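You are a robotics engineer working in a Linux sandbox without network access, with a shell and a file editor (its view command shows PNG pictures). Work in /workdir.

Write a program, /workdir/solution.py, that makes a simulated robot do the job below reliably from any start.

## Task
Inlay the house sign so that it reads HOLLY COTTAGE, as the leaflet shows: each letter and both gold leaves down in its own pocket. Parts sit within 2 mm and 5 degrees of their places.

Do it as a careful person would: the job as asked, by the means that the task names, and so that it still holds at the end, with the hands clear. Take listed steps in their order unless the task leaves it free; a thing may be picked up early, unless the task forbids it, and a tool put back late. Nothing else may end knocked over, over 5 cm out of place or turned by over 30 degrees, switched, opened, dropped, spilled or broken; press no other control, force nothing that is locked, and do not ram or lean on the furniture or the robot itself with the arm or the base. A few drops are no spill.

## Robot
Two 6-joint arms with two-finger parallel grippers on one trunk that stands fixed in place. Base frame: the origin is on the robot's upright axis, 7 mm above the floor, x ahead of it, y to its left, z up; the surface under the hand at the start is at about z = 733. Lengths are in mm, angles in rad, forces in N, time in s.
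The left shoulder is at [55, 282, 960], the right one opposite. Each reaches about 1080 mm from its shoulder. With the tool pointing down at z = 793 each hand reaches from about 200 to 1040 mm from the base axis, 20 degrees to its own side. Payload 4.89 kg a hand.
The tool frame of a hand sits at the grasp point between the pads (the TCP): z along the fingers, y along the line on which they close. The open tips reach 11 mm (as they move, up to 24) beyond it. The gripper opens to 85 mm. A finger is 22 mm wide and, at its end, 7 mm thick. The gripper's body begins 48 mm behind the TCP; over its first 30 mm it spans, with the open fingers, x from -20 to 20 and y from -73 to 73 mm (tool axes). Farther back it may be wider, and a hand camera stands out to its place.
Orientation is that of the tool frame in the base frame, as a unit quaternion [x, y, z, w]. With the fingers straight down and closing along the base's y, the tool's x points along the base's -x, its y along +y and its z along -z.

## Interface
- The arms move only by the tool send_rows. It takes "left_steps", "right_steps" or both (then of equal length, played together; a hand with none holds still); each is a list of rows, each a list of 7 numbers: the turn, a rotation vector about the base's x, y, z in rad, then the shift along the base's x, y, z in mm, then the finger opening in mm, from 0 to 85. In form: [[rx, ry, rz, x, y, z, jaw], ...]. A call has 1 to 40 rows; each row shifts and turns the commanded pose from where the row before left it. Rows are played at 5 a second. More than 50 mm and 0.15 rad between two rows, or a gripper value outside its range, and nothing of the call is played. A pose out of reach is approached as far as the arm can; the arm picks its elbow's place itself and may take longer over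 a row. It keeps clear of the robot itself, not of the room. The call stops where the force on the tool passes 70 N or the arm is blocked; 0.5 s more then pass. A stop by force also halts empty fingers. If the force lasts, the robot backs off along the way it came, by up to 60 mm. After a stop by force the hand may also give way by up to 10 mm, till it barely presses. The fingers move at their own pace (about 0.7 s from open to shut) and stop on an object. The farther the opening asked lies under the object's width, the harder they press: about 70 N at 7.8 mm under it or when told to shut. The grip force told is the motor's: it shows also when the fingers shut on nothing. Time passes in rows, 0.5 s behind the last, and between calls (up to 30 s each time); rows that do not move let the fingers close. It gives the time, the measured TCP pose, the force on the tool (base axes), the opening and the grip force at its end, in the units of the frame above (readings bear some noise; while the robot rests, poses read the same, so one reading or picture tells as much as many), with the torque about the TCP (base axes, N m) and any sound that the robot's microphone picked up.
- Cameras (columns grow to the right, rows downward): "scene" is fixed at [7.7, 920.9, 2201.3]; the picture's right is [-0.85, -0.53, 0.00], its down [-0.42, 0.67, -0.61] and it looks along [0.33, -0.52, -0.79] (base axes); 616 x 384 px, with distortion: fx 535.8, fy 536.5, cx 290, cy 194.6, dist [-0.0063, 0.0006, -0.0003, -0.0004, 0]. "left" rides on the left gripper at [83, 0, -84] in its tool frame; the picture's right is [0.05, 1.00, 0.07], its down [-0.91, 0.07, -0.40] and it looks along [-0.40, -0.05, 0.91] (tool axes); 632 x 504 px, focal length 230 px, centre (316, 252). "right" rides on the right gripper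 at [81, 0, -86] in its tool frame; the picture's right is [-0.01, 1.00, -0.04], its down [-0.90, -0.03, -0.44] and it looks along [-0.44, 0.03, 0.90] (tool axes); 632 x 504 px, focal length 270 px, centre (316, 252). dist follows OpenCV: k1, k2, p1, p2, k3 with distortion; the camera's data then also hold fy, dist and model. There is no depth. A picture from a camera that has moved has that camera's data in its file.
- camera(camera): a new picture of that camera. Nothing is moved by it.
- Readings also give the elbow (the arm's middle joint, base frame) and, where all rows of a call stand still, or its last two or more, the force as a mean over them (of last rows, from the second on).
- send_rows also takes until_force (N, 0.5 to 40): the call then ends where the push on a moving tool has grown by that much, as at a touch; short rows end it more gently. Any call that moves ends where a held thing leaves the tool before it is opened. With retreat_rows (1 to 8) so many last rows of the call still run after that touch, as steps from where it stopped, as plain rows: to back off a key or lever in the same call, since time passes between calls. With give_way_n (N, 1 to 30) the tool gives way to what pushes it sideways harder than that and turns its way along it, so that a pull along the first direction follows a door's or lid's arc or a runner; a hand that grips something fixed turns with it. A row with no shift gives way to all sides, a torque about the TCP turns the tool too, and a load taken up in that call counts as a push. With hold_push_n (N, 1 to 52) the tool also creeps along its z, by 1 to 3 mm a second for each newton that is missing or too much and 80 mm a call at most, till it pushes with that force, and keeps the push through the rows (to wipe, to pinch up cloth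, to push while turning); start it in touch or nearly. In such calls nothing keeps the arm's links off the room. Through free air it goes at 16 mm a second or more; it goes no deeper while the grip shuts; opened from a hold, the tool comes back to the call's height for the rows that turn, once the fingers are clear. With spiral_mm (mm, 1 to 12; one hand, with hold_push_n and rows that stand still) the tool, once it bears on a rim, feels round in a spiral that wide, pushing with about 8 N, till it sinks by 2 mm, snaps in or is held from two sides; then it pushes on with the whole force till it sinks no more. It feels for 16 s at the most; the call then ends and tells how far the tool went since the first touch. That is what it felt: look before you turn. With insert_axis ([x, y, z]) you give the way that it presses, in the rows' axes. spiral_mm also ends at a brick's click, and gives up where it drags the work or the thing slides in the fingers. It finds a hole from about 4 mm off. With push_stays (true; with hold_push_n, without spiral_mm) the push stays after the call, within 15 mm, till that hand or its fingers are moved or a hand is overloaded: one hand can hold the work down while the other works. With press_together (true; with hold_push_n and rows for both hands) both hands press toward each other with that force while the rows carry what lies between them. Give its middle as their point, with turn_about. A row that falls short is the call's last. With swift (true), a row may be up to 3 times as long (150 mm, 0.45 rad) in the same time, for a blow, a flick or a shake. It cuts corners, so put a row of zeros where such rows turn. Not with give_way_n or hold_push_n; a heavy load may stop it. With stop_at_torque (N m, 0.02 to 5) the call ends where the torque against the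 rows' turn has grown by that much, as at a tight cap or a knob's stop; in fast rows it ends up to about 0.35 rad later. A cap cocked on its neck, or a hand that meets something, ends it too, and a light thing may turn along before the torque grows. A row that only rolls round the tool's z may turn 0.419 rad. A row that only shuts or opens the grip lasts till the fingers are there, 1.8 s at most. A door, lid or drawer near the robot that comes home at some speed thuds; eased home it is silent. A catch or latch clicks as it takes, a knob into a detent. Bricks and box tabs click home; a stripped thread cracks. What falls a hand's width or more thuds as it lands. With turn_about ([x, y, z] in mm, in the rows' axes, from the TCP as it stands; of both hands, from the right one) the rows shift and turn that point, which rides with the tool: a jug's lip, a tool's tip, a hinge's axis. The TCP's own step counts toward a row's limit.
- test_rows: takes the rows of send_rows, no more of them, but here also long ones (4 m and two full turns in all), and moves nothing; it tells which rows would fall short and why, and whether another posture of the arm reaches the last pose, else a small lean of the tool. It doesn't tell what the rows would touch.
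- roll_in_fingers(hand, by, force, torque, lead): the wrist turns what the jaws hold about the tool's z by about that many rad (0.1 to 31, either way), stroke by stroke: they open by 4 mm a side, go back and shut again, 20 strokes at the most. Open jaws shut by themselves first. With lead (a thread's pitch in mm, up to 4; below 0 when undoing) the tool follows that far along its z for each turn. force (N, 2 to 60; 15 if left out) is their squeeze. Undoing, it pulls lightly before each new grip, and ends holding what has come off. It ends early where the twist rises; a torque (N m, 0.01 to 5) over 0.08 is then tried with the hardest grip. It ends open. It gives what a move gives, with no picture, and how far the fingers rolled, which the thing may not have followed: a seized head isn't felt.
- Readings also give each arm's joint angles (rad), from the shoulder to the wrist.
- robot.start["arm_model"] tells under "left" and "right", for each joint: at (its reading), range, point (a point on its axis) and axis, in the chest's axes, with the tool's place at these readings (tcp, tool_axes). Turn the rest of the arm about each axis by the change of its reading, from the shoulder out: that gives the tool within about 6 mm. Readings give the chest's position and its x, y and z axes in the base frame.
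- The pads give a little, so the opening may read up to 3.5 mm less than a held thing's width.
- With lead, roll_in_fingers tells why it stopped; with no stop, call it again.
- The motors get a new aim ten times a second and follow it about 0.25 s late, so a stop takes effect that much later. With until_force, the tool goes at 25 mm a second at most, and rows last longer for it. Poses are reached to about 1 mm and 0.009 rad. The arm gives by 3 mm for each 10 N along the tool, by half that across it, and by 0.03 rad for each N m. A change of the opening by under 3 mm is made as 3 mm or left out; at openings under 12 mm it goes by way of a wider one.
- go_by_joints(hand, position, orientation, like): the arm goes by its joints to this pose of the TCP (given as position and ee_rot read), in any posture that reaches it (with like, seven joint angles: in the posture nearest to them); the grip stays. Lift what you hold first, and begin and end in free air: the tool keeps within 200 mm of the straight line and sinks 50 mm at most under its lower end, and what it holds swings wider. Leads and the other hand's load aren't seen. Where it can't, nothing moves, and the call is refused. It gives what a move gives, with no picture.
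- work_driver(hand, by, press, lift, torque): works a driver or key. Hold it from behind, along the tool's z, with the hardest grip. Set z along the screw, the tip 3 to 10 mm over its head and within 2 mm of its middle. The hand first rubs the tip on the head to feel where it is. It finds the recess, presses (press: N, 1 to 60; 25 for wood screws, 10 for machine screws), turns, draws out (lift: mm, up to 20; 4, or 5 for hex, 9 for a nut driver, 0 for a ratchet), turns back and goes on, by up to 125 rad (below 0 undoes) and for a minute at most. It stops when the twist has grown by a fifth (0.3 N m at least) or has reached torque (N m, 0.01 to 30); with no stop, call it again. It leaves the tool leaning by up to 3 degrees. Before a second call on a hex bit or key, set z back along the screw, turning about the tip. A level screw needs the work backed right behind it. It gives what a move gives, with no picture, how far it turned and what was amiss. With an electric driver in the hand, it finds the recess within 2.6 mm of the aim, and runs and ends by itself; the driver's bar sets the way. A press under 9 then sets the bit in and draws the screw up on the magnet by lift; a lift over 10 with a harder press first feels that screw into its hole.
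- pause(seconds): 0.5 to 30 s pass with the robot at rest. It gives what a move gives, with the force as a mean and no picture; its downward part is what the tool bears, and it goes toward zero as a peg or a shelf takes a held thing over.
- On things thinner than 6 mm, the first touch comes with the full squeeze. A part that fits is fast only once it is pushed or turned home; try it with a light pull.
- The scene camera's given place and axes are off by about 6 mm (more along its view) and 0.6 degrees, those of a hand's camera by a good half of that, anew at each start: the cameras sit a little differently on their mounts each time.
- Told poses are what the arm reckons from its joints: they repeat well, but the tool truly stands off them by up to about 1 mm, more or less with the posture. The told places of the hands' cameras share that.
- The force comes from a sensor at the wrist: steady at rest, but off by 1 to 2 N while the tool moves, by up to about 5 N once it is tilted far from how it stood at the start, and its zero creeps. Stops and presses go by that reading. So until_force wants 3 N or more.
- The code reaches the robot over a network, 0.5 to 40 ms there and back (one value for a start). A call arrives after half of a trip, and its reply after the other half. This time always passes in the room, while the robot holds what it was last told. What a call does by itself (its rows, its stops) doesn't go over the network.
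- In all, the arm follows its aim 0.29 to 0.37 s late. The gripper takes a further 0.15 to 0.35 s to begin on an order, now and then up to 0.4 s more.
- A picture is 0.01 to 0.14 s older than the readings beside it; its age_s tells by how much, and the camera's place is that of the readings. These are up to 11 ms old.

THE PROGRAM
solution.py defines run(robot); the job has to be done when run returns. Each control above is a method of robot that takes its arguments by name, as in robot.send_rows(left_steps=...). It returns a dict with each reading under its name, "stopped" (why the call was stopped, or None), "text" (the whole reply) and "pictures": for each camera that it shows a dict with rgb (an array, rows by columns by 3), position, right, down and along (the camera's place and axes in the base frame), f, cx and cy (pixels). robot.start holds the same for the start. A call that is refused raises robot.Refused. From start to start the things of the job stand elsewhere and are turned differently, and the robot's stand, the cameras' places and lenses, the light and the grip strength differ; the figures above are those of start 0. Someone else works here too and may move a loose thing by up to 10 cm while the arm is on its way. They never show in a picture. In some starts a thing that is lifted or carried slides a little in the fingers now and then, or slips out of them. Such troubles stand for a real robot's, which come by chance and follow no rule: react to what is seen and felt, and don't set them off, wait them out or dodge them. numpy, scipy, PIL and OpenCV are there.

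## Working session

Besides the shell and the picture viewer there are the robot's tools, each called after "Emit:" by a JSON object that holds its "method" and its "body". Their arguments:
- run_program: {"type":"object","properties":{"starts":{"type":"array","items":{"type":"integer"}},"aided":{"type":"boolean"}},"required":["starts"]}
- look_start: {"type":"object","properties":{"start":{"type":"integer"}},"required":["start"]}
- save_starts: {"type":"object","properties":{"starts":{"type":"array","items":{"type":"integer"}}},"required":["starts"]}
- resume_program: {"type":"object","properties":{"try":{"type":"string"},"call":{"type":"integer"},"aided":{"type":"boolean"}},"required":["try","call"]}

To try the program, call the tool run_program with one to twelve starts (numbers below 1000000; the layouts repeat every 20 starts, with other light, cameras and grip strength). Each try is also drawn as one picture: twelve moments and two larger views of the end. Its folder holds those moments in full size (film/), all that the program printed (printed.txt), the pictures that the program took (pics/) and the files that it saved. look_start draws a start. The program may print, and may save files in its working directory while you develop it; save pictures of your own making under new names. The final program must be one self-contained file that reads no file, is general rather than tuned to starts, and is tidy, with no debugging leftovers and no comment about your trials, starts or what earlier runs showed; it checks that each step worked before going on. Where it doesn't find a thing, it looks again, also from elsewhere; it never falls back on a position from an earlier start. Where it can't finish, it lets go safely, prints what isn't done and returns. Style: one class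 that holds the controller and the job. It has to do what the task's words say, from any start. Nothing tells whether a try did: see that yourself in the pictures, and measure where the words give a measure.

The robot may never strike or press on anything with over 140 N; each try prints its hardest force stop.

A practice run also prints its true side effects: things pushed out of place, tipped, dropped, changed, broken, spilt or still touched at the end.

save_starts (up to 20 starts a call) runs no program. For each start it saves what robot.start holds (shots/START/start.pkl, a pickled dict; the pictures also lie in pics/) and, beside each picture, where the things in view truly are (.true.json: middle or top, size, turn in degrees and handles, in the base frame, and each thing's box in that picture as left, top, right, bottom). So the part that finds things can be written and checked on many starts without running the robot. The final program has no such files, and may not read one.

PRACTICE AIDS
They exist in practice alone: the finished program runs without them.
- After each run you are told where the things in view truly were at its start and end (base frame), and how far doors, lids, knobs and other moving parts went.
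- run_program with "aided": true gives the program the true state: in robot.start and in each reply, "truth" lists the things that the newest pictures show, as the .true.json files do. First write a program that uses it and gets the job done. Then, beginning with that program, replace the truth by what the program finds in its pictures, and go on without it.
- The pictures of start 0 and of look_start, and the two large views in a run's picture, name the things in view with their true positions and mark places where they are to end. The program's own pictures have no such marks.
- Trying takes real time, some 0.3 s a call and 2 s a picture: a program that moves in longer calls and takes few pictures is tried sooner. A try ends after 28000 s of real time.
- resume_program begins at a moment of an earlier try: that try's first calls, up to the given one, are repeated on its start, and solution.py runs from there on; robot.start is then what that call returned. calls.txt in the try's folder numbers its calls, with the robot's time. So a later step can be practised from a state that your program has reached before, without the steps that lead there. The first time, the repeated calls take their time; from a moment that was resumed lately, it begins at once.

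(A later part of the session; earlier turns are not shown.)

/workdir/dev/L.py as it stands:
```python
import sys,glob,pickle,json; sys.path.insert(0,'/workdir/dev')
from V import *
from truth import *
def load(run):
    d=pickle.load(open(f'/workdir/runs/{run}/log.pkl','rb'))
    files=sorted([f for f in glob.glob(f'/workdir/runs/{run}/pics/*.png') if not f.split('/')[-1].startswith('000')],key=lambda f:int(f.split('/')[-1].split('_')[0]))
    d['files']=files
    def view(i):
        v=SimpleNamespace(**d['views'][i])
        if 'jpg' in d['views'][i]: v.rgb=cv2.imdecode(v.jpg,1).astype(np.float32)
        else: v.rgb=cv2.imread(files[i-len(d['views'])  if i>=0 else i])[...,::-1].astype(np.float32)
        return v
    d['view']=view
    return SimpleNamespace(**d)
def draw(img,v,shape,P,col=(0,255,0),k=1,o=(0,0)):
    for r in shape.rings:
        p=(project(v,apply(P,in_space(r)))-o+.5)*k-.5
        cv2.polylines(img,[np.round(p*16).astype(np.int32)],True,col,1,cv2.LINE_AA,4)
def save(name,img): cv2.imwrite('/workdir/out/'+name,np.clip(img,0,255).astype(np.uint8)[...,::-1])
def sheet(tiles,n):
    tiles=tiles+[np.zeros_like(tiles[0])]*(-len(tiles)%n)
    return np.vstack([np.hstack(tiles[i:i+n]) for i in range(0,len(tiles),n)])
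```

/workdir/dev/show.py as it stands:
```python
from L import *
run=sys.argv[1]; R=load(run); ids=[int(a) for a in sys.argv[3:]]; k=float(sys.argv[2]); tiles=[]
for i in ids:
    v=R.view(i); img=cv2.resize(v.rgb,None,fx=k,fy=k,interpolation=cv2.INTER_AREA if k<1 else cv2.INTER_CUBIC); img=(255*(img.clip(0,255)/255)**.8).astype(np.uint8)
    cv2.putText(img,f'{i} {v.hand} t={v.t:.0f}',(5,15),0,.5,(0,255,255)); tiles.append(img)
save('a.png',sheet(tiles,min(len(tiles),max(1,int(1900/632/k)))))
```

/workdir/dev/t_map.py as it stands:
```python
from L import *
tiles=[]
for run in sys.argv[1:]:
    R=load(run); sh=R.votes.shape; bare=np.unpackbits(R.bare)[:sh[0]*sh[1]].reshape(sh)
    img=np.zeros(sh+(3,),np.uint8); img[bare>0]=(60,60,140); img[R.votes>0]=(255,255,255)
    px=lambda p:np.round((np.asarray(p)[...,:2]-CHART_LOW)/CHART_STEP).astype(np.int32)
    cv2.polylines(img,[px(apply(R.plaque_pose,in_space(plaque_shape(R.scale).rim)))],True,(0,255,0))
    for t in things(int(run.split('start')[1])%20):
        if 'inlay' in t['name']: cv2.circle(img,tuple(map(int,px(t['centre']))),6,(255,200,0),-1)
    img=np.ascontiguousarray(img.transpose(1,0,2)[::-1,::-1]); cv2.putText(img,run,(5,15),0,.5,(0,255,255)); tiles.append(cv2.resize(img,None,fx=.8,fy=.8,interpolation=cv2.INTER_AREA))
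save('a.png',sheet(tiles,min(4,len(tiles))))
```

Emit:
{"method": "run_program", "body": {"starts": [0,1,3,5,6,11,13,14], "aided": true}}

```text
start 0: the program ran to its end; ended at 757 s after 422 calls; force stops 11, the hardest at 109 N; side effects: none; picture: runs/009_start0/film.png
truly, at the start (base frame, mm): house sign plaque middle [702.0, -16.0, 745.0], turned -179.0 degrees; letter h inlay middle [793.0, -253.0, 747.0], turned -170.0 degrees; letter o inlay middle [620.0, -231.0, 753.0], turned -72.0 degrees; letter l inlay middle [814.0, 330.0, 747.0], turned -12.0 degrees; letter l inlay middle [717.0, -350.0, 747.0], turned -118.0 degrees; letter y inlay middle [777.0, 278.0, 747.0], turned -26.0 degrees; letter c inlay middle [842.0, 214.0, 747.0], turned 18.0 degrees; letter o inlay middle [645.0, 200.0, 741.0], turned -89.0 degrees; letter t inlay middle [648.0, 396.0, 741.0], turned -127.0 degrees; letter t inlay middle [489.0, -264.0, 741.0], turned -47.0 degrees; letter a inlay middle [785.0, 215.0, 747.0], turned -34.0 degrees; letter g inlay middle [561.0, -178.0, 741.0], turned 59.0 degrees; letter e inlay middle [717.0, -297.0, 747.0], turned 72.0 degrees; holly leaf inlay middle [873.0, 321.0, 747.0], turned -138.0 degrees; holly leaf inlay middle [817.0, -328.0, 747.0], turned 48.0 degrees; first letter board middle [808.0, 281.0, 739.0], turned -117.0 degrees
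truly, at the end (base frame, mm): house sign plaque middle [705.0, -15.0, 745.0], turned -179.0 degrees; letter h inlay middle [785.0, -43.0, 760.0], turned -179.0 degrees; letter o inlay middle [741.0, -43.0, 760.0], turned 0.0 degrees; letter l inlay middle [664.0, -45.0, 760.0], turned -179.0 degrees; letter l inlay middle [700.0, -44.0, 760.0], turned -179.0 degrees; letter y inlay middle [627.0, -45.0, 760.0], turned -179.0 degrees; letter c inlay middle [830.0, 33.0, 760.0], turned -179.0 degrees; letter o inlay middle [786.0, 32.0, 760.0], turned 1.0 degrees; letter t inlay middle [701.0, 30.0, 760.0], turned -179.0 degrees; letter t inlay middle [743.0, 31.0, 760.0], turned -179.0 degrees; letter a inlay middle [662.0, 29.0, 760.0], turned -179.0 degrees; letter g inlay middle [617.0, 29.0, 760.0], turned -179.0 degrees; letter e inlay middle [576.0, 28.0, 760.0], turned -179.0 degrees; holly leaf inlay middle [573.0, -48.0, 760.0], turned -139.0 degrees; holly leaf inlay middle [838.0, -42.0, 760.0], turned -39.0 degrees; blue t-shirt middle [458.0, -734.0, 774.0], its own corners (two of the hem, then the upper outer ends) [[490.0, -620.0, 735.0], [475.0, -748.0, 735.0], [374.0, -616.0, 736.0], [541.0, -675.0, 734.0]], the middle of its top edge [410.0, -861.0, 739.0], 13% lying open
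Not done: []
220:SLID 229:NOT 301:PICK 354:SLID 362:NOT 380:NOT 397:PICK 409:PICK 423:PICK 437:PICK 451:PICK 540:PICK 602:NOT 608:PHANTOM 690:RETRY 710:RETRY 730:RETRY 749:RETRY
sim 757.5 real 1305 cpu 29 pics 100

start 1: the program ran to its end; ended at 1654 s after 674 calls; force stops 0; side effects: none; picture: runs/009_start1/film.png
truly, at the start (base frame, mm): house sign plaque middle [701.0, -45.0, 743.0], turned -1.0 degrees; letter h inlay middle [737.0, 300.0, 745.0], turned -59.0 degrees; letter o inlay middle [831.0, 172.0, 745.0], turned 88.0 degrees; letter l inlay middle [761.0, 259.0, 745.0], turned 77.0 degrees; letter l inlay middle [731.0, -317.0, 745.0], turned -103.0 degrees; letter y inlay middle [470.0, -327.0, 739.0], turned -177.0 degrees; letter c inlay middle [594.0, -303.0, 745.0], turned -55.0 degrees; letter o inlay middle [579.0, 166.0, 739.0], turned 108.0 degrees; letter t inlay middle [751.0, -279.0, 745.0], turned -82.0 degrees; letter t inlay middle [648.0, -378.0, 745.0], turned -11.0 degrees; letter a inlay middle [684.0, 261.0, 745.0], turned -51.0 degrees; letter g inlay middle [766.0, 191.0, 745.0], turned -169.0 degrees; letter e inlay middle [702.0, -270.0, 748.0], turned 1.0 degrees; holly leaf inlay middle [831.0, 279.0, 745.0], turned -179.0 degrees; holly leaf inlay middle [781.0, -336.0, 745.0], turned 124.0 degrees; second letter board middle [695.0, -355.0, 738.0], turned -81.0 degrees
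truly, at the end (base frame, mm): house sign plaque middle [696.0, -54.0, 743.0], turned -3.0 degrees; letter y inlay middle [766.0, -32.0, 755.0], turned -4.0 degrees; letter o inlay middle [620.0, -90.0, 755.0], turned -2.0 degrees; letter t inlay middle [696.0, -95.0, 755.0], turned -3.0 degrees; letter t inlay middle [659.0, -93.0, 755.0], turned -3.0 degrees; letter a inlay middle [730.0, -97.0, 755.0], turned -3.0 degrees; letter g inlay middle [770.0, -99.0, 755.0], turned -3.0 degrees; holly leaf inlay middle [831.0, 279.0, 745.0], turned -179.0 degrees; holly leaf inlay middle [785.0, -336.0, 745.0], turned 124.0 degrees; yellow cloth middle [586.0, 647.0, 752.0], its own corners [[687.0, 686.0, 733.0], [582.0, 662.0, 733.0], [455.0, 591.0, 733.0], [611.0, 744.0, 733.0]], 28% lying open; blue t-shirt middle [472.0, -799.0, 773.0], its own corners (two of the hem, then the upper outer ends) [[495.0, -683.0, 734.0], [489.0, -812.0, 734.0], [380.0, -687.0, 734.0], [550.0, -734.0, 733.0]], the middle of its top edge [433.0, -929.0, 738.0], 13% lying open
Not done: ['leaf', 'leaf']
303:PICK 341:RETRY 346:RETRY 499:RETRY 518:RETRY 538:RETRY 545:PHANTOM 558:PHANTOM 576:PHANTOM 598:PHANTOM 621:PHANTOM 742:PHANTOM 858:PHANTOM 976:PHANTOM 1072:NOT
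sim 1654.3 real 1923 cpu 208 pics 206

start 3: the program ran to its end; ended at 1214 s after 575 calls; force stops 0; side effects: holly g10 was dropped, not set down; picture: runs/009_start3/film.png
truly, at the start (base frame, mm): house sign plaque middle [785.0, -30.0, 748.0], turned -89.0 degrees; letter h inlay middle [521.0, 251.0, 745.0], turned -127.0 degrees; letter o inlay middle [796.0, 259.0, 750.0], turned 150.0 degrees; letter l inlay middle [832.0, -296.0, 750.0], turned 171.0 degrees; letter l inlay middle [874.0, -362.0, 750.0], turned -156.0 degrees; letter y inlay middle [618.0, 312.0, 750.0], turned 31.0 degrees; letter c inlay middle [711.0, 245.0, 750.0], turned 176.0 degrees; letter o inlay middle [779.0, -358.0, 750.0], turned -130.0 degrees; letter t inlay middle [533.0, 176.0, 745.0], turned 135.0 degrees; letter t inlay middle [894.0, -250.0, 750.0], turned 15.0 degrees; letter a inlay middle [778.0, -303.0, 750.0], turned -66.0 degrees; letter g inlay middle [682.0, -331.0, 745.0], turned 23.0 degrees; letter e inlay middle [680.0, 318.0, 750.0], turned -100.0 degrees; holly leaf inlay middle [756.0, 389.0, 750.0], turned -100.0 degrees; holly leaf inlay middle [934.0, -347.0, 750.0], turned 91.0 degrees; first letter board middle [714.0, 292.0, 743.0], turned -66.0 degrees
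truly, at the end (base frame, mm): house sign plaque middle [802.0, -38.0, 748.0], turned -93.0 degrees; letter h inlay middle [831.0, 31.0, 761.0], turned -93.0 degrees; letter o inlay middle [829.0, -7.0, 761.0], turned -92.0 degrees; letter l inlay middle [828.0, -43.0, 761.0], turned -92.0 degrees; letter l inlay middle [826.0, -75.0, 761.0], turned -93.0 degrees; letter y inlay middle [824.0, -108.0, 761.0], turned -93.0 degrees; letter c inlay middle [767.0, 76.0, 761.0], turned -92.0 degrees; letter o inlay middle [765.0, 37.0, 761.0], turned 87.0 degrees; letter t inlay middle [762.0, -2.0, 761.0], turned -93.0 degrees; letter t inlay middle [898.0, -251.0, 750.0], turned 15.0 degrees; letter a inlay middle [759.0, -72.0, 761.0], turned -93.0 degrees; letter g inlay middle [831.0, -14.0, 775.0], turned 21.0 degrees; letter e inlay middle [755.0, -149.0, 761.0], turned -93.0 degrees; holly leaf inlay middle [834.0, 79.0, 761.0], turned 47.0 degrees; holly leaf inlay middle [823.0, -157.0, 761.0], turned -52.0 degrees
Not done: ['T', 'G']
184:RETRY 207:RETRY 230:RETRY 254:RETRY 298:RETRY 322:RETRY 346:RETRY 369:RETRY 441:PICK 462:PICK 476:PICK 517:PICK 529:PICK 542:PICK 621:PICK 633:PICK 674:PICK 688:PICK 738:PICK 752:PICK 765:PICK 779:PICK 795:PICK 808:PICK 822:PICK 838:PICK 850:PICK 862:PICK 929:RETRY 952:RETRY 978:RETRY 988:NOT 992:PHANTOM 1066:MEASURE 1068:PHANTOM 1135:RETRY 1158:RETRY 1182:RETRY 1205:RETRY
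sim 1213.6 real 2871 cpu 53 pics 136

start 5: the program ran to its end; ended at 1793 s after 757 calls; force stops 2, the hardest at 72 N; side effects: holly e11 was dropped, not set down; picture: runs/009_start5/film.png
truly, at the start (base frame, mm): house sign plaque middle [727.0, 235.0, 760.0], turned -74.0 degrees; letter h inlay middle [456.0, 585.0, 757.0], turned -103.0 degrees; letter o inlay middle [728.0, -41.0, 763.0], turned 14.0 degrees; letter l inlay middle [607.0, 447.0, 763.0], turned 94.0 degrees; letter l inlay middle [719.0, -134.0, 763.0], turned 152.0 degrees; letter y inlay middle [656.0, -57.0, 763.0], turned -125.0 degrees; letter c inlay middle [670.0, 471.0, 763.0], turned 145.0 degrees; letter o inlay middle [792.0, 1.0, 763.0], turned 141.0 degrees; letter t inlay middle [453.0, 423.0, 757.0], turned -155.0 degrees; letter t inlay middle [569.0, -187.0, 757.0], turned 34.0 degrees; letter a inlay middle [523.0, 543.0, 763.0], turned -162.0 degrees; letter g inlay middle [580.0, -100.0, 757.0], turned -158.0 degrees; letter e inlay middle [586.0, 484.0, 763.0], turned 67.0 degrees; holly leaf inlay middle [660.0, 577.0, 763.0], turned 52.0 degrees; holly leaf inlay middle [803.0, -65.0, 763.0], turned 113.0 degrees; first letter board middle [616.0, 529.0, 755.0], turned -84.0 degrees
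truly, at the end (base frame, mm): house sign plaque middle [762.0, 251.0, 760.0], turned -78.0 degrees; letter h inlay middle [774.0, 326.0, 773.0], turned -78.0 degrees; letter o inlay middle [781.0, 288.0, 773.0], turned -78.0 degrees; letter l inlay middle [795.0, 220.0, 773.0], turned -78.0 degrees; letter l inlay middle [789.0, 252.0, 773.0], turned -78.0 degrees; letter y inlay middle [801.0, 188.0, 773.0], turned -79.0 degrees; letter c inlay middle [699.0, 354.0, 773.0], turned -79.0 degrees; letter o inlay middle [757.0, 252.0, 784.0], turned 27.0 degrees; letter t inlay middle [721.0, 240.0, 773.0], turned -78.0 degrees; letter t inlay middle [714.0, 277.0, 773.0], turned -78.0 degrees; letter a inlay middle [729.0, 206.0, 773.0], turned -78.0 degrees; letter g inlay middle [737.0, 166.0, 773.0], turned -79.0 degrees; letter e inlay middle [867.0, 194.0, 769.0], turned 95.0 degrees; holly leaf inlay middle [764.0, 373.0, 773.0], turned 60.0 degrees; holly leaf inlay middle [809.0, -69.0, 763.0], turned 113.0 degrees; first letter board middle [617.0, 529.0, 755.0], turned -84.0 degrees
Not done: ['O', 'E', 'leaf']
107:SLID 295:RETRY 319:RETRY 342:RETRY 352:NOT 368:PICK 380:PICK 393:PICK 407:PICK 421:PICK 436:PICK 453:PICK 467:PICK 480:PICK 494:PICK 507:PICK 520:PICK 534:PICK 700:RETRY 724:RETRY 748:RETRY 771:RETRY 786:PICK 864:RETRY 894:RETRY 903:NOT 907:PHANTOM 1002:NOT 1206:PICK 1218:PICK 1232:PICK 1241:PHANTOM 1253:PHANTOM 1264:PHANTOM 1276:PHANTOM 1321:RETRY 1345:RETRY 1369:RETRY 1393:RETRY 1397:NOT 1433:RETRY 1456:RETRY 1480:RETRY 1503:RETRY 1595:NOT
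sim 1792.7 real 4787 cpu 171 pics 216

start 6: the program ran to its end; ended at 3247 s after 1285 calls; force stops 0; side effects: none; picture: runs/009_start6/film.png
truly, at the start (base frame, mm): house sign plaque middle [722.0, -177.0, 756.0], turned -178.0 degrees; letter h inlay middle [622.0, 205.0, 753.0], turned 150.0 degrees; letter o inlay middle [663.0, -486.0, 759.0], turned -88.0 degrees; letter l inlay middle [720.0, -466.0, 759.0], turned 105.0 degrees; letter l inlay middle [684.0, -376.0, 759.0], turned -168.0 degrees; letter y inlay middle [851.0, 84.0, 759.0], turned 15.0 degrees; letter c inlay middle [613.0, -409.0, 759.0], turned -175.0 degrees; letter o inlay middle [644.0, 78.0, 753.0], turned 177.0 degrees; letter t inlay middle [762.0, 133.0, 759.0], turned -103.0 degrees; letter t inlay middle [791.0, -436.0, 759.0], turned 157.0 degrees; letter a inlay middle [908.0, 61.0, 759.0], turned 64.0 degrees; letter g inlay middle [502.0, -457.0, 753.0], turned -72.0 degrees; letter e inlay middle [856.0, 172.0, 759.0], turned 30.0 degrees; holly leaf inlay middle [927.0, 154.0, 759.0], turned 171.0 degrees; holly leaf inlay middle [798.0, -506.0, 759.0], turned 97.0 degrees; second letter board middle [705.0, -454.0, 752.0], turned -84.0 degrees
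truly, at the end (base frame, mm): house sign plaque middle [732.0, -165.0, 756.0], turned -177.0 degrees; letter h inlay middle [804.0, -187.0, 769.0], turned -177.0 degrees; letter o inlay middle [765.0, -189.0, 769.0], turned 3.0 degrees; letter l inlay middle [697.0, -192.0, 769.0], turned -177.0 degrees; letter l inlay middle [729.0, -191.0, 769.0], turned -177.0 degrees; letter y inlay middle [665.0, -194.0, 769.0], turned -177.0 degrees; letter c inlay middle [845.0, -121.0, 774.0], turned -175.0 degrees; letter o inlay middle [805.0, -120.0, 774.0], turned 2.0 degrees; letter t inlay middle [727.0, -125.0, 769.0], turned -177.0 degrees; letter t inlay middle [764.0, -123.0, 769.0], turned -178.0 degrees; letter a inlay middle [693.0, -127.0, 769.0], turned -177.0 degrees; letter g inlay middle [653.0, -128.0, 769.0], turned -177.0 degrees; letter e inlay middle [856.0, 172.0, 759.0], turned 30.0 degrees; holly leaf inlay middle [623.0, -196.0, 773.0], turned 178.0 degrees; holly leaf inlay middle [850.0, -186.0, 769.0], turned -37.0 degrees; blue t-shirt middle [423.0, -834.0, 786.0], its own corners (two of the hem, then the upper outer ends) [[459.0, -722.0, 747.0], [438.0, -849.0, 747.0], [344.0, -712.0, 748.0], [508.0, -779.0, 747.0]], the middle of its top edge [369.0, -959.0, 751.0], 13% lying open
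Not done: ['C', 'O', 'E', 'leaf']
170:PICK 182:PICK 224:RETRY 248:RETRY 272:RETRY 296:RETRY 300:NOT 339:RETRY 363:RETRY 386:RETRY 410:RETRY 434:NOT 434:LOST 511:RETRY 534:RETRY 558:RETRY 583:RETRY 587:NOT 622:RETRY 646:RETRY 670:RETRY 696:RETRY 700:NOT 709:PICK 749:RETRY 775:RETRY 776:SLID 804:NOT 813:PICK 854:RETRY 879:RETRY 904:RETRY 929:RETRY 934:NOT 971:RETRY 994:RETRY 1018:RETRY 1042:RETRY 1046:NOT 1083:RETRY 1107:RETRY 1130:RETRY 1155:RETRY 1160:NOT 1202:RETRY 1226:RETRY 1250:RETRY 1274:RETRY 1279:NOT 1292:PICK 1308:PICK 1320:PICK 1336:PICK 1353:PICK 1366:PICK 1379:PICK 1392:PICK 1407:PICK 1421:PICK 1440:SLID 1448:NOT 1635:PICK 1647:PICK 1659:PICK 1673:PICK 1685:PICK 1699:PICK 1714:PICK 1726:PICK 1746:PICK 1763:PICK 1775:PICK 1821:RETRY 1845:RETRY 1868:RETRY 1892:RETRY 1912:PICK 1924:PICK 1937:PICK 1949:PICK 1956:NOT 1993:RETRY 1994:LOST 2127:NOT 2242:PHANTOM 2476:PHANTOM 2618:NOT 2711:PHANTOM 2942:PHANTOM
sim 3247.3 real 6976 cpu 275 pics 342

start 11: the program ran to its end; ended at 1009 s after 441 calls; force stops 0; side effects: none; picture: runs/009_start11/film.png
truly, at the start (base frame, mm): house sign plaque middle [534.0, -49.0, 749.0], turned 169.0 degrees; letter h inlay middle [719.0, -275.0, 752.0], turned 151.0 degrees; letter o inlay middle [632.0, 188.0, 752.0], turned -175.0 degrees; letter l inlay middle [639.0, 273.0, 752.0], turned -166.0 degrees; letter l inlay middle [647.0, -243.0, 752.0], turned 73.0 degrees; letter y inlay middle [474.0, -365.0, 746.0], turned -62.0 degrees; letter c inlay middle [699.0, 232.0, 752.0], turned -144.0 degrees; letter o inlay middle [397.0, 285.0, 746.0], turned 33.0 degrees; letter t inlay middle [420.0, 166.0, 746.0], turned 163.0 degrees; letter t inlay middle [580.0, -419.0, 752.0], turned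 120.0 degrees; letter a inlay middle [602.0, -323.0, 752.0], turned 144.0 degrees; letter g inlay middle [552.0, 237.0, 752.0], turned 136.0 degrees; letter e inlay middle [631.0, -394.0, 752.0], turned -108.0 degrees; holly leaf inlay middle [646.0, 331.0, 752.0], turned -142.0 degrees; holly leaf inlay middle [693.0, -329.0, 752.0], turned 10.0 degrees; second letter board middle [648.0, -338.0, 744.0], turned -78.0 degrees
truly, at the end (base frame, mm): house sign plaque middle [544.0, -76.0, 749.0], turned 170.0 degrees; letter h inlay middle [615.0, -115.0, 763.0], turned 170.0 degrees; letter o inlay middle [574.0, -109.0, 763.0], turned -9.0 degrees; letter l inlay middle [536.0, -102.0, 763.0], turned 170.0 degrees; letter l inlay middle [501.0, -96.0, 763.0], turned 170.0 degrees; letter y inlay middle [466.0, -91.0, 763.0], turned 170.0 degrees; letter c inlay middle [671.0, -52.0, 763.0], turned 170.0 degrees; letter o inlay middle [629.0, -45.0, 763.0], turned 170.0 degrees; letter t inlay middle [589.0, -38.0, 763.0], turned 170.0 degrees; letter t inlay middle [549.0, -31.0, 763.0], turned 170.0 degrees; letter a inlay middle [512.0, -26.0, 763.0], turned 171.0 degrees; letter e inlay middle [431.0, -12.0, 763.0], turned 170.0 degrees; holly leaf inlay middle [666.0, -125.0, 763.0], turned -49.0 degrees; holly leaf inlay middle [695.0, -331.0, 752.0], turned 9.0 degrees; yellow cloth middle [373.0, 634.0, 758.0], its own corners [[467.0, 689.0, 739.0], [368.0, 648.0, 739.0], [253.0, 558.0, 739.0], [382.0, 734.0, 739.0]], 28% lying open; blue t-shirt middle [490.0, -812.0, 778.0], its own corners (two of the hem, then the upper outer ends) [[495.0, -694.0, 740.0], [509.0, -821.0, 740.0], [382.0, -716.0, 740.0], [557.0, -735.0, 739.0]], the middle of its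 top edge [473.0, -946.0, 743.0], 13% lying open
Not done: ['leaf']
160:RETRY 184:RETRY 208:RETRY 232:RETRY 236:NOT 248:PICK 261:PICK 273:PICK 402:RETRY 425:RETRY 450:RETRY 476:RETRY 480:NOT 519:RETRY 542:RETRY 566:RETRY 589:RETRY 686:RETRY 709:RETRY 732:RETRY 756:RETRY 774:PICK 880:PHANTOM 928:RETRY 951:RETRY 974:RETRY 1000:RETRY
sim 1009.1 real 2987 cpu 29 pics 101

start 13: the program ran to its end; ended at 1542 s after 710 calls; force stops 1, the hardest at 70 N; side effects: none; picture: runs/009_start13/film.png
truly, at the start (base frame, mm): house sign plaque middle [802.0, 69.0, 746.0], turned 86.0 degrees; letter h inlay middle [617.0, 360.0, 742.0], turned 45.0 degrees; letter o inlay middle [897.0, 307.0, 748.0], turned 46.0 degrees; letter l inlay middle [792.0, 429.0, 748.0], turned -137.0 degrees; letter l inlay middle [817.0, -236.0, 748.0], turned 69.0 degrees; letter y inlay middle [610.0, -331.0, 742.0], turned 180.0 degrees; letter c inlay middle [748.0, 300.0, 748.0], turned 27.0 degrees; letter o inlay middle [800.0, 338.0, 748.0], turned 54.0 degrees; letter t inlay middle [597.0, 263.0, 742.0], turned 152.0 degrees; letter t inlay middle [631.0, -256.0, 742.0], turned -74.0 degrees; letter a inlay middle [862.0, -200.0, 748.0], turned 48.0 degrees; letter g inlay middle [733.0, -214.0, 748.0], turned -145.0 degrees; letter e inlay middle [802.0, -316.0, 748.0], turned -171.0 degrees; holly leaf inlay middle [925.0, 456.0, 752.0], turned -110.0 degrees; holly leaf inlay middle [857.0, -316.0, 748.0], turned -7.0 degrees; first letter board middle [822.0, 371.0, 741.0], turned -90.0 degrees
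truly, at the end (base frame, mm): house sign plaque middle [803.0, 67.0, 746.0], turned 83.0 degrees; letter h inlay middle [766.0, -7.0, 760.0], turned 83.0 degrees; letter o inlay middle [771.0, 36.0, 760.0], turned 84.0 degrees; letter l inlay middle [775.0, 76.0, 760.0], turned 83.0 degrees; letter l inlay middle [779.0, 111.0, 760.0], turned 84.0 degrees; letter y inlay middle [783.0, 146.0, 760.0], turned 83.0 degrees; letter c inlay middle [833.0, -60.0, 760.0], turned 84.0 degrees; letter o inlay middle [838.0, -17.0, 760.0], turned 84.0 degrees; letter t inlay middle [847.0, 65.0, 760.0], turned 84.0 degrees; letter t inlay middle [843.0, 25.0, 760.0], turned 84.0 degrees; letter a inlay middle [862.0, -200.0, 748.0], turned 48.0 degrees; letter g inlay middle [491.0, -10.0, 742.0], turned 135.0 degrees; letter e inlay middle [610.0, 40.0, 742.0], turned -180.0 degrees; holly leaf inlay middle [925.0, 456.0, 752.0], turned -110.0 degrees; holly leaf inlay middle [759.0, -58.0, 760.0], turned -136.0 degrees; blue t-shirt middle [624.0, -699.0, 775.0], its own corners (two of the hem, then the upper outer ends) [[634.0, -582.0, 736.0], [643.0, -710.0, 736.0], [520.0, -599.0, 737.0], [695.0, -627.0, 735.0]], the middle of its top edge [600.0, -833.0, 740.0], 13% lying open
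Not done: ['A', 'G', 'E', 'leaf']
141:RETRY 164:RETRY 188:RETRY 205:RETRY 341:PICK 386:SLID 408:PICK 422:PICK 436:PICK 451:PICK 496:PICK 511:PICK 525:PICK 544:PICK 564:PICK 629:PICK 642:PICK 656:PICK 668:PICK 683:PICK 697:PICK 710:PICK 724:PICK 733:MEASURE 744:PICK 759:PICK 772:PICK 814:PICK 828:PICK 878:PICK 892:PICK 905:PICK 919:PICK 933:PICK 945:PICK 959:PICK 977:PICK 983:PHANTOM 992:PHANTOM 1163:PHANTOM
sim 1542.5 real 1517 cpu 134 pics 183

start 14: the program ran to its end; ended at 1246 s after 580 calls; force stops 1, the hardest at 70 N; side effects: none; picture: runs/009_start14/film.png
truly, at the start (base frame, mm): house sign plaque middle [743.0, -214.0, 753.0], turned -107.0 degrees; letter h inlay middle [690.0, 146.0, 756.0], turned 157.0 degrees; letter o inlay middle [841.0, 9.0, 756.0], turned 168.0 degrees; letter l inlay middle [760.0, 92.0, 756.0], turned -106.0 degrees; letter l inlay middle [593.0, -524.0, 756.0], turned -17.0 degrees; letter y inlay middle [712.0, 203.0, 756.0], turned -112.0 degrees; letter c inlay middle [600.0, -419.0, 756.0], turned 46.0 degrees; letter o inlay middle [621.0, 226.0, 750.0], turned 98.0 degrees; letter t inlay middle [712.0, -507.0, 756.0], turned 162.0 degrees; letter t inlay middle [443.0, -402.0, 750.0], turned 56.0 degrees; letter a inlay middle [531.0, -548.0, 756.0], turned -35.0 degrees; letter g inlay middle [518.0, -347.0, 750.0], turned 38.0 degrees; letter e inlay middle [779.0, 167.0, 756.0], turned 139.0 degrees; holly leaf inlay middle [810.0, 74.0, 756.0], turned -161.0 degrees; holly leaf inlay middle [683.0, -583.0, 756.0], turned 23.0 degrees; second letter board middle [623.0, -513.0, 748.0], turned -108.0 degrees
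truly, at the end (base frame, mm): house sign plaque middle [738.0, -212.0, 753.0], turned -108.0 degrees; letter h inlay middle [789.0, -148.0, 767.0], turned -108.0 degrees; letter o inlay middle [721.0, -123.0, 767.0], turned -108.0 degrees; letter l inlay middle [763.0, -225.0, 767.0], turned -108.0 degrees; letter l inlay middle [752.0, -259.0, 767.0], turned -108.0 degrees; letter y inlay middle [741.0, -293.0, 767.0], turned -108.0 degrees; letter c inlay middle [734.0, -83.0, 767.0], turned -108.0 degrees; letter o inlay middle [775.0, -188.0, 767.0], turned -108.0 degrees; letter t inlay middle [707.0, -163.0, 767.0], turned -108.0 degrees; letter t inlay middle [695.0, -201.0, 767.0], turned -108.0 degrees; letter a inlay middle [531.0, -548.0, 756.0], turned -35.0 degrees; letter g inlay middle [669.0, -278.0, 767.0], turned -107.0 degrees; letter e inlay middle [657.0, -316.0, 767.0], turned -109.0 degrees; holly leaf inlay middle [725.0, -343.0, 767.0], turned -68.0 degrees; holly leaf inlay middle [804.0, -100.0, 767.0], turned 33.0 degrees; second letter board middle [623.0, -513.0, 748.0], turned -108.0 degrees
Not done: ['A']
176:MEASURE 186:PICK 201:PICK 216:PICK 230:PICK 289:SLID 304:RETRY 318:RETRY 335:RETRY 354:RETRY 478:RETRY 493:RETRY 507:RETRY 521:RETRY 621:NOT 621:LOST 663:PHANTOM 668:PHANTOM 674:PHANTOM 679:PHANTOM 1025:PICK 1039:PICK 1052:PICK 1066:PICK 1157:RETRY 1172:RETRY 1187:RETRY 1202:RETRY 1210:PHANTOM
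sim 1246.4 real 1582 cpu 107 pics 155
```

```bash
cd /workdir; for s in 11 6; do echo START $s; grep -v -E 'plaque|plan|scan' runs/009_start$s/log.txt | cut -c1-130 | tr -s ' ' | sed -n '1,42p'; done; grep -h 'PICK F' runs/009_start*/log.txt | cut -c1-75 | tr -s ' ' | awk 'NR%5==0'; grep -h 'calib ' runs/009*/log.txt | awk '{print $(NF-1)}' | paste - -
```

```text
START 11
 18 calib0 0.54 [533.93 -49.49 765.23]
 32 calib left [ 3.17 -3.41 2.59 -0. 0. 0. ] [533.96 -49.52 759.92] 0.9618 0.56
 61 calib0 0.65 [533.82 -48.97 761.82]
 82 calib right [ 1.71 1.87 5.05 -0. 0. -0. ] [533.76 -49.01 760.72] 0.959 0.70
 89 PARTS ACEGHLLOOTTYll
 89 == H
 96 measure 15 [-0.01 0.16 -0.03 -1.83 0.08 0.14] tilt 0.53 h 6.14 0.93 [0.9 0.88]
 101 grip 41.20 40.80 67.60 [0.1, 0.2, 0.9]
 104 held 16 [-0.01 0.14 0.12 0. 0.01 -0.3 ] 0.82 40.80
 106 over [-2.31 -0.33 7.91]
 109 touch [-0.41 0.17 4.51]
 111 push [-0.01 0.17 -0.19] [-0.8, 1.7, 7.6] 
 116 seat [ 0.15 -0.03 -0. 0. -0.01 0.02] 0.94 free [-0.35 -0.06 -0.78 -0.06 0.08 0.05] 0.96
 116 == O
 126 measure 19 [-0.03 -0.02 -0.67 0.35 0.97 -0.27] tilt 0.27 h 6.08 0.95 [0.95]
 131 grip 42.66 42.30 65.80 [0.4, 0.1, 1.0]
 138 held 20 [-0.03 -0.02 0.23 0. -0.04 -0.04] 0.82 42.30
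 140 over [-0.79 -0.29 4.74]
 141 touch [-0.89 -0.29 4.74]
 144 push [-0.89 -0.29 4.74] [-1.5, -0.4, 8.1] 
 160 spiral [ 0.34 -3.19 4.54] [3.3, 0.2, 8.2] 
 160 RETRY
 162 held 21 [-0.02 -0.05 0.12 -0.01 -0.04 -0.6 ] 0.86 42.30
 165 touch [-2.35 -0.17 5.3 ]
 167 push [-2.25 -0.15 5.3 ] [-2.2, -1.1, 7.9] 
 184 spiral [-2.14 -3.58 5.2 ] [2.0, 1.6, 6.8] 
 184 RETRY
 186 held 22 [-0.01 0.07 0.05 -0.01 -0.03 0.26] 0.85 42.30
 188 over [-0.79 0.35 5.24]
 189 touch [-0.78 0.36 5.24]
 192 push [-0.78 0.36 5.24] [-1.6, -0.8, 7.8] 
 208 spiral [-0.18 -2.72 5.14] [1.8, -0.7, 6.5] 
 208 RETRY
 210 held 23 [ 0. -0.03 -0. -0.01 -0.02 -0.16] 0.84 42.30
 213 touch [-1.88 0.08 5.18]
 215 push [-1.47 0.08 5.18] [-1.9, -0.5, 7.7] 
 232 spiral [-0.14 -2.71 5.28] [2.7, 1.5, 8.2] 
 232 RETRY
 236 NOT SEATED 24
 244 measure 27 [-0.07 0.05 -0.99 0.14 1.21 0.06] tilt 0.38 h 21.78 0.97 [0.94]
 248 PICK FAILED [ 2.11 -0.03 4.11 0.15 0.34 -0.57] None
 257 measure 29 [-0.03 0.09 -0.3 -0.08 0.91 -0.02] tilt 0.35 h 22.43 0.97 [0.95]
START 6
 18 calib0 0.62 [ 722.24 -177.09 769.57]
 32 calib left [-1.72 -3.64 0.77 -0.01 -0. 0. ] [ 722.26 -177.08 765.32] 0.885 0.65
 62 calib0 0.77 [ 722.45 -177.56 768.7 ]
 75 calib right [-6.32 -3.84 -1.9 -0. -0. -0. ] [ 722.42 -177.59 765.92] 0.8824 0.73
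 83 PARTS ACEGHLLOOTTYll
 83 == H
 91 measure 15 [ 0.06 0.01 0.36 -0.17 -0.37 0.04] tilt 0.26 h -0.36 0.85 [0.89 0.84]
 96 grip 37.91 37.50 53.70 [0.6, -0.3, 0.0]
 100 held 16 [-0.02 0.14 0.29 -0. -0.03 0.27] 0.79 37.50
 102 over [0.36 0.92 6.45]
 104 touch [0.06 0.52 0.95]
 108 seat [ 0.34 0.13 0. -0. -0. 0.07] 0.96 free [ 0.41 0.14 0.11 -0.05 -0.06 0.1 ] 0.95
 108 == O
 116 measure 19 [ 0.2 0.29 0.6 0.17 0.54 -1.46] tilt 1.04 h 7.42 0.97 [0.89]
 121 grip 39.25 38.90 55.50 [-0.1, 0.3, -0.4]
 126 held 20 [ 0.09 0.13 -0.27 -0. -0.04 0.19] 0.68 38.90
 128 over [1. 1.18 7.23]
 131 touch [-0.2 0.58 0.73]
 135 seat [ 0.26 -0.12 0. -0. -0. 0.56] 0.93 free [ 0.92 -0.05 1.05 -0.16 -0.9 0.84] 0.95
 135 == L
 141 measure 23 [-0.18 -0.24 -1.59 1.59 0.74 -0.44] tilt 0.47 h 6.12 0.95 [0.96]
 146 grip 37.91 37.50 54.80 [-0.3, 2.0, 5.2]
 149 held 24 [-0. 0.39 0.28 0.02 0.01 0.37] 0.70 37.50
 152 over [ 0.59 -0.14 6.1 ]
 153 touch [0.29 0.05 4.2 ]
 155 push [0.19 0.05 0.1 ] [-1.2, 0.2, 9.5] 
 160 seat [-0.3 -0.06 0. -0. 0. -0.36] 0.96 free [ 0.02 0. 0.36 -0.47 0.9 -0.2 ] 0.95
 160 == L
 166 measure 27 [-0.15 -0.08 -1.54 1.81 2.71 -0.69] tilt 1.94 h 5.91 0.93 [0.9]
 170 PICK FAILED [ 0.21 -0.11 4.05 0.14 0.19 -0.17] None
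 178 measure 29 [-0.17 0.24 -1.74 1.46 2.7 -0.54] tilt 2.14 h 5.76 0.93 [0.81]
 182 PICK FAILED [ 0.51 -0.02 4.57 -0.04 0.33 -0.41] None
 192 measure 31 [ 0.12 -0.86 -3.41 -2.39 -1.13 0.02] tilt 0.44 h 5.55 0.97 [0.93]
 198 grip 10.22 9.90 64.70 [0.0, 0.2, -0.2]
 201 held 32 [-0.77 0.1 1.09 0.01 -0. 0.86] 0.57 9.90
 204 over [-0.51 0.32 6.92]
 205 touch [-0.51 0.42 4.92]
 208 push [-0.59 0.43 4.82] [-2.9, -0.4, 8.5] 
 224 spiral [-0.6 -2.85 5.01] [3.7, 2.7, 6.5] 
 224 RETRY
 226 held 33 [0.04 0.01 0.02 0.01 0. 0.74] 0.53 9.90
 229 touch [-2.47 -0.26 4.84]
 437 PICK FAILED [ 1.02 0.73 5.54 -0.1 -0.05 0.19] None
 261 PICK FAILED [ 2.17 0.84 4.4 0.33 0.26 -0.71] None
 422 PICK FAILED [ 0.35 0.17 5.88 -0.02 0.16 -0.03] None
 525 PICK FAILED [-0.66 0.36 5.56 0.1 0.06 -0.1 ] None
 656 PICK FAILED [-0.32 0.95 5.47 0.17 0.42 -0.45] None
 724 PICK FAILED [-0.58 -0.95 6.1 0.17 0.2 0.13] None
 828 PICK FAILED [ 4.8 -1.85 2.8 -0.03 -0.52 -0.29] None
 933 PICK FAILED [ 3.42 2.62 4.99 -0.08 -0.26 -0.47] None
 201 PICK FAILED [0.1 0.74 5.32 0.09 0.06 0.01] None
 1052 PICK FAILED [-0.48 -3.55 -3.07 0.1 0.04 -0.75] None
 517 PICK FAILED [ 1.39 0.71 5.15 -0.48 -0.02 -0.01] None
 674 PICK FAILED [ 0.77 -0.34 4.5 0.06 -0.45 0.27] None
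 779 PICK FAILED [ 0.18 0.57 4.2 0.04 -0.31 0.2 ] None
 850 PICK FAILED [ 1.36 -0.04 5.41 0. -0.41 0.4 ] None
 407 PICK FAILED [-0.95 1.45 4.31 0.08 0.25 -1.23] None
 480 PICK FAILED [-1.24 0.19 5.43 0.19 0.18 -0.92] None
 786 PICK FAILED [ 0.55 -1.11 3.91 0.36 -0.04 0.9 ] None
 182 PICK FAILED [ 0.51 -0.02 4.57 -0.04 0.33 -0.41] None
 1320 PICK FAILED [ 0.64 -1.63 4.54 0.05 0.37 0.7 ] None
 1392 PICK FAILED [ 0.34 -1.03 5.88 0.05 0.23 0.52] None
 1659 PICK FAILED [-1.06 -0.31 4.9 -0.06 0.22 1.25] None
 1726 PICK FAILED [-0.18 1.69 5.31 0.07 0.37 1.08] None
 1924 PICK FAILED [-1.71 -0.26 7.06 0.13 0.55 1.39] None
0.999	0.9998
0.8904	0.8883
0.9618	0.959
0.9737	0.9732
0.9652	0.9647
0.8858	0.8868
0.8995	0.8985
0.885	0.8824
```

```bash
cd /workdir && grep -h -B2 'NOT ARR' runs/009_start0/log.txt runs/009_start5/log.txt | cut -c1-220 | tr -s ' ' | head -30; sed -n 1,3p runs/009_start0/calls.txt | cut -c1-200; grep -i -E 'force on the tool (passed|reached|was|rose)|70' runs/009_start0/calls.txt | grep -i stop | cut -c1-220 | head -14; grep -h -A4 SLID runs/009*/log.txt | grep -v plaque | cut -c1-100 | tr -s ' '
```

```text
 377 over [0.04 0.22 7.37]
 379 touch [0.37 0.58 1.27]
 380 NOT ARRIVED right [-0.7 0.87 -4.97 0. 0. 0. ] stopped in row 1 (right hand): the force on the tool passed its limit at 70 N (the readings are from after the stop); the commanded pose is now the measured
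--
 599 touch [0.49 0.41 2.53]
 601 push [0.07 0.26 1.53] [-6.0, -0.6, 20.4] the force on the to
 602 NOT ARRIVED right [ 0.5 -0.7 0.6 0. 0. -0. ] stopped in row 1 (right hand): the force on the tool passed its limit at 70 N (the readings are from after the stop); the commanded pose is now the measured one [
--
 996 scan 127 O(748,248,39|0.92,0.37)
 996 detour [-39. -33. -16. -18. 16. -4. 16.]
 1002 NOT ARRIVED left [27.27 4.01 -8.1 0.01 0. 0.03] stopped in row 14 (left hand): the force on the tool passed its limit at 72 N (the readings are from after the stop); the commanded pose is now the measured 
--
 1589 scan 191 
 1589 detour [-39. -23. -13. -5. 15. 7. 15.]
 1595 NOT ARRIVED left [25.06 4.26 -9.8 0.01 0.01 0.04] stopped in row 14 (left hand): the force on the tool passed its limit at 70 N (the readings are from after the stop); the commanded pose is now the measured 
1 3.8 s send_rows
2 6.8 s send_rows
3 6.8 s camera
 220 SLID 32 [ 0.01 -0.17 -7.54 -0. 0. 0.61] 0.37 42.50
 222 over [-1.2 -0.14 7.32]
 225 touch [-0.34 -0.4 -1.98]
--
 354 SLID 50 [ 0.04 -0. -6.05 -0. -0. 3.05] 0.47 42.50
 356 over [-0.47 -0.41 6.44]
 358 touch [-0.27 -0.38 -0.16]
--
 386 SLID 45 [-0.63 0.26 -3.81 0. -0.05 -0.99] 0.51 43.20
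 388 over [-0.79 -0.07 6.38]
 390 touch [-0.07 0.45 2.58]
 392 push [ 0.03 0.05 -1.42] [-0.9, 0.1, 7.0] 
--
 289 SLID 43 [-0.07 -0.2 1.71 -0.01 -0.02 0.51] 0.85 41.10
 292 over [-0.09 -0.94 5.6 ]
 294 touch [-0.48 -0.36 3.8 ]
 296 push [-0.49 -0.44 3.7 ] [0.6, -0.8, 6.7] 
--
 107 SLID 17 [ 0.09 -0.13 -2. 0.02 -0.01 -0.12] 0.61 32.00
 110 over [ 1.32 -0.53 6.77]
 113 touch [ 0.72 -0.23 0.07]
--
 776 SLID 71 [ 0.23 -0.1 -2.29 -0.01 -0.01 -0.4 ] 0.57 31.50
 779 over [-0.94 -0.29 2.68]
 780 touch [-0.82 -0.3 2.48]
 782 push [-0.4 0.01 2.28] [-3.9, -0.3, 9.4] 
--
 1440 SLID 125 [-0.3 0.27 -5.91 0. -0. 0.34] 0.68 9.90
 1442 over [-0.86 -0.16 6.9 ]
 1444 touch [-0.76 -0.06 0.6 ]
```

```bash
cd /workdir && sed -n '/^  3[4-9]/p;/^  4[0-1]/p' runs/009_start0/log.txt | grep -v plaque | cut -c1-140 | tr -s ' '; cd dev; python3 t_map.py 009_start0 009_start1 009_start3 009_start5 009_start6 009_start11 009_start13 009_start14; cp ../out/a.png ../out/b.png; python3 show.py 009_start5 0.5 126 127 128 129 191 192
```

```text
 341 scan 48 G(560,-177,15|0.97,0.87) T(488,-264,16|0.97,0.75)
 341 plan right T [ 488. -264.] sides 0 gcost 0.00 direct True -0.87
 343 measure 49 [-0.19 -0. -0.88 -0.49 0.05 0.32] tilt 0.75 h -0.89 0.91 [0.88]
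 348 grip 42.95 42.50 57.50 [0.0, 0.6, 1.0]
 354 SLID 50 [ 0.04 -0. -6.05 -0. -0. 3.05] 0.47 42.50
 356 over [-0.47 -0.41 6.44]
 358 touch [-0.27 -0.38 -0.16]
 362 seat [ 1.13 0.99 0. -0. 0.01 -1.92] 0.89 free [ 4.58 -0.04 5.75 -0.15 -1.5 -2.05] 0.98
 362 NOT SEATED 51
 362 plan right T [740. 31.] sides 0 gcost 0.00 direct True 0.04
 364 scan 52 T(736,31,40|0.98,0.89) leaf(831,-40,30|0.85,0.36)
 364 plan right T [736. 31.] sides 0 gcost 0.00 direct True -0.96
 367 seat [ 0.77 0.75 0. -0. 0.01 -1.95] 0.69 free [ 4.48 -0.12 5.83 0.05 -1.75 -2.26] 0.97
 367 measure 53 [-0. -0.14 0.09 1.34 -1.13 -0.15] tilt 1.75 h 24.13 0.98 [0.97]
 372 grip 42.95 42.80 55.70 [-0.3, 0.7, 1.2]
 374 held 54 [ 0.06 -0.39 -0.49 -0.01 -0.02 0.65] 0.57 42.80
 377 over [0.04 0.22 7.37]
 379 touch [0.37 0.58 1.27]
 380 NOT ARRIVED right [-0.7 0.87 -4.97 0. 0. 0. ] stopped in row 1 (right hand): the force on the tool passed its limit at 70 
 383 seat [ 0.09 -0.19 0. 0. 0. -0.29] 0.97 free [ 0.64 -0.25 0.9 -0.12 0.23 -0.23] 0.98
 383 == T
 383 plan left T [648. 395.] sides 0 gcost 0.00 direct True 0.46
 391 scan 56 T(648,397,16|0.97,0.87)
 391 plan left T [648. 397.] sides 0 gcost 0.00 direct True -0.94
 394 measure 57 [-0.04 -0.02 -0.55 -0.43 0.77 0.14] tilt 0.52 h -0.82 0.98 [0.97]
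 397 PICK FAILED [ 0.97 -0.39 5.09 -0.15 -0.2 0.1 ] None
 401 plan left T [648. 397.] sides 0 gcost 0.00 direct True 3.06
 403 scan 58 T(648,397,15|0.97,0.87)
 403 plan left T [648. 397.] sides 0 gcost 0.00 direct True 2.06
 406 measure 59 [ 0.08 0.02 0.26 -1.04 0.64 0.18] tilt 0.47 h -0.33 0.98 [0.97]
 409 PICK FAILED [ 0.26 -0.86 4.67 -0.31 0.1 -0.1 ] None
 413 plan left T [648. 397.] sides 90 gcost 3.00 direct True 3.10
 416 scan 60 T(648,397,16|0.97,0.90)
 416 plan left T [648. 397.] sides 90 gcost 3.00 direct True 2.10
 419 measure 61 [-0.2 -0.05 -0.22 1.42 -0.47 -0.2 ] tilt 0.51 h -0.15 0.95 [0.84]
```

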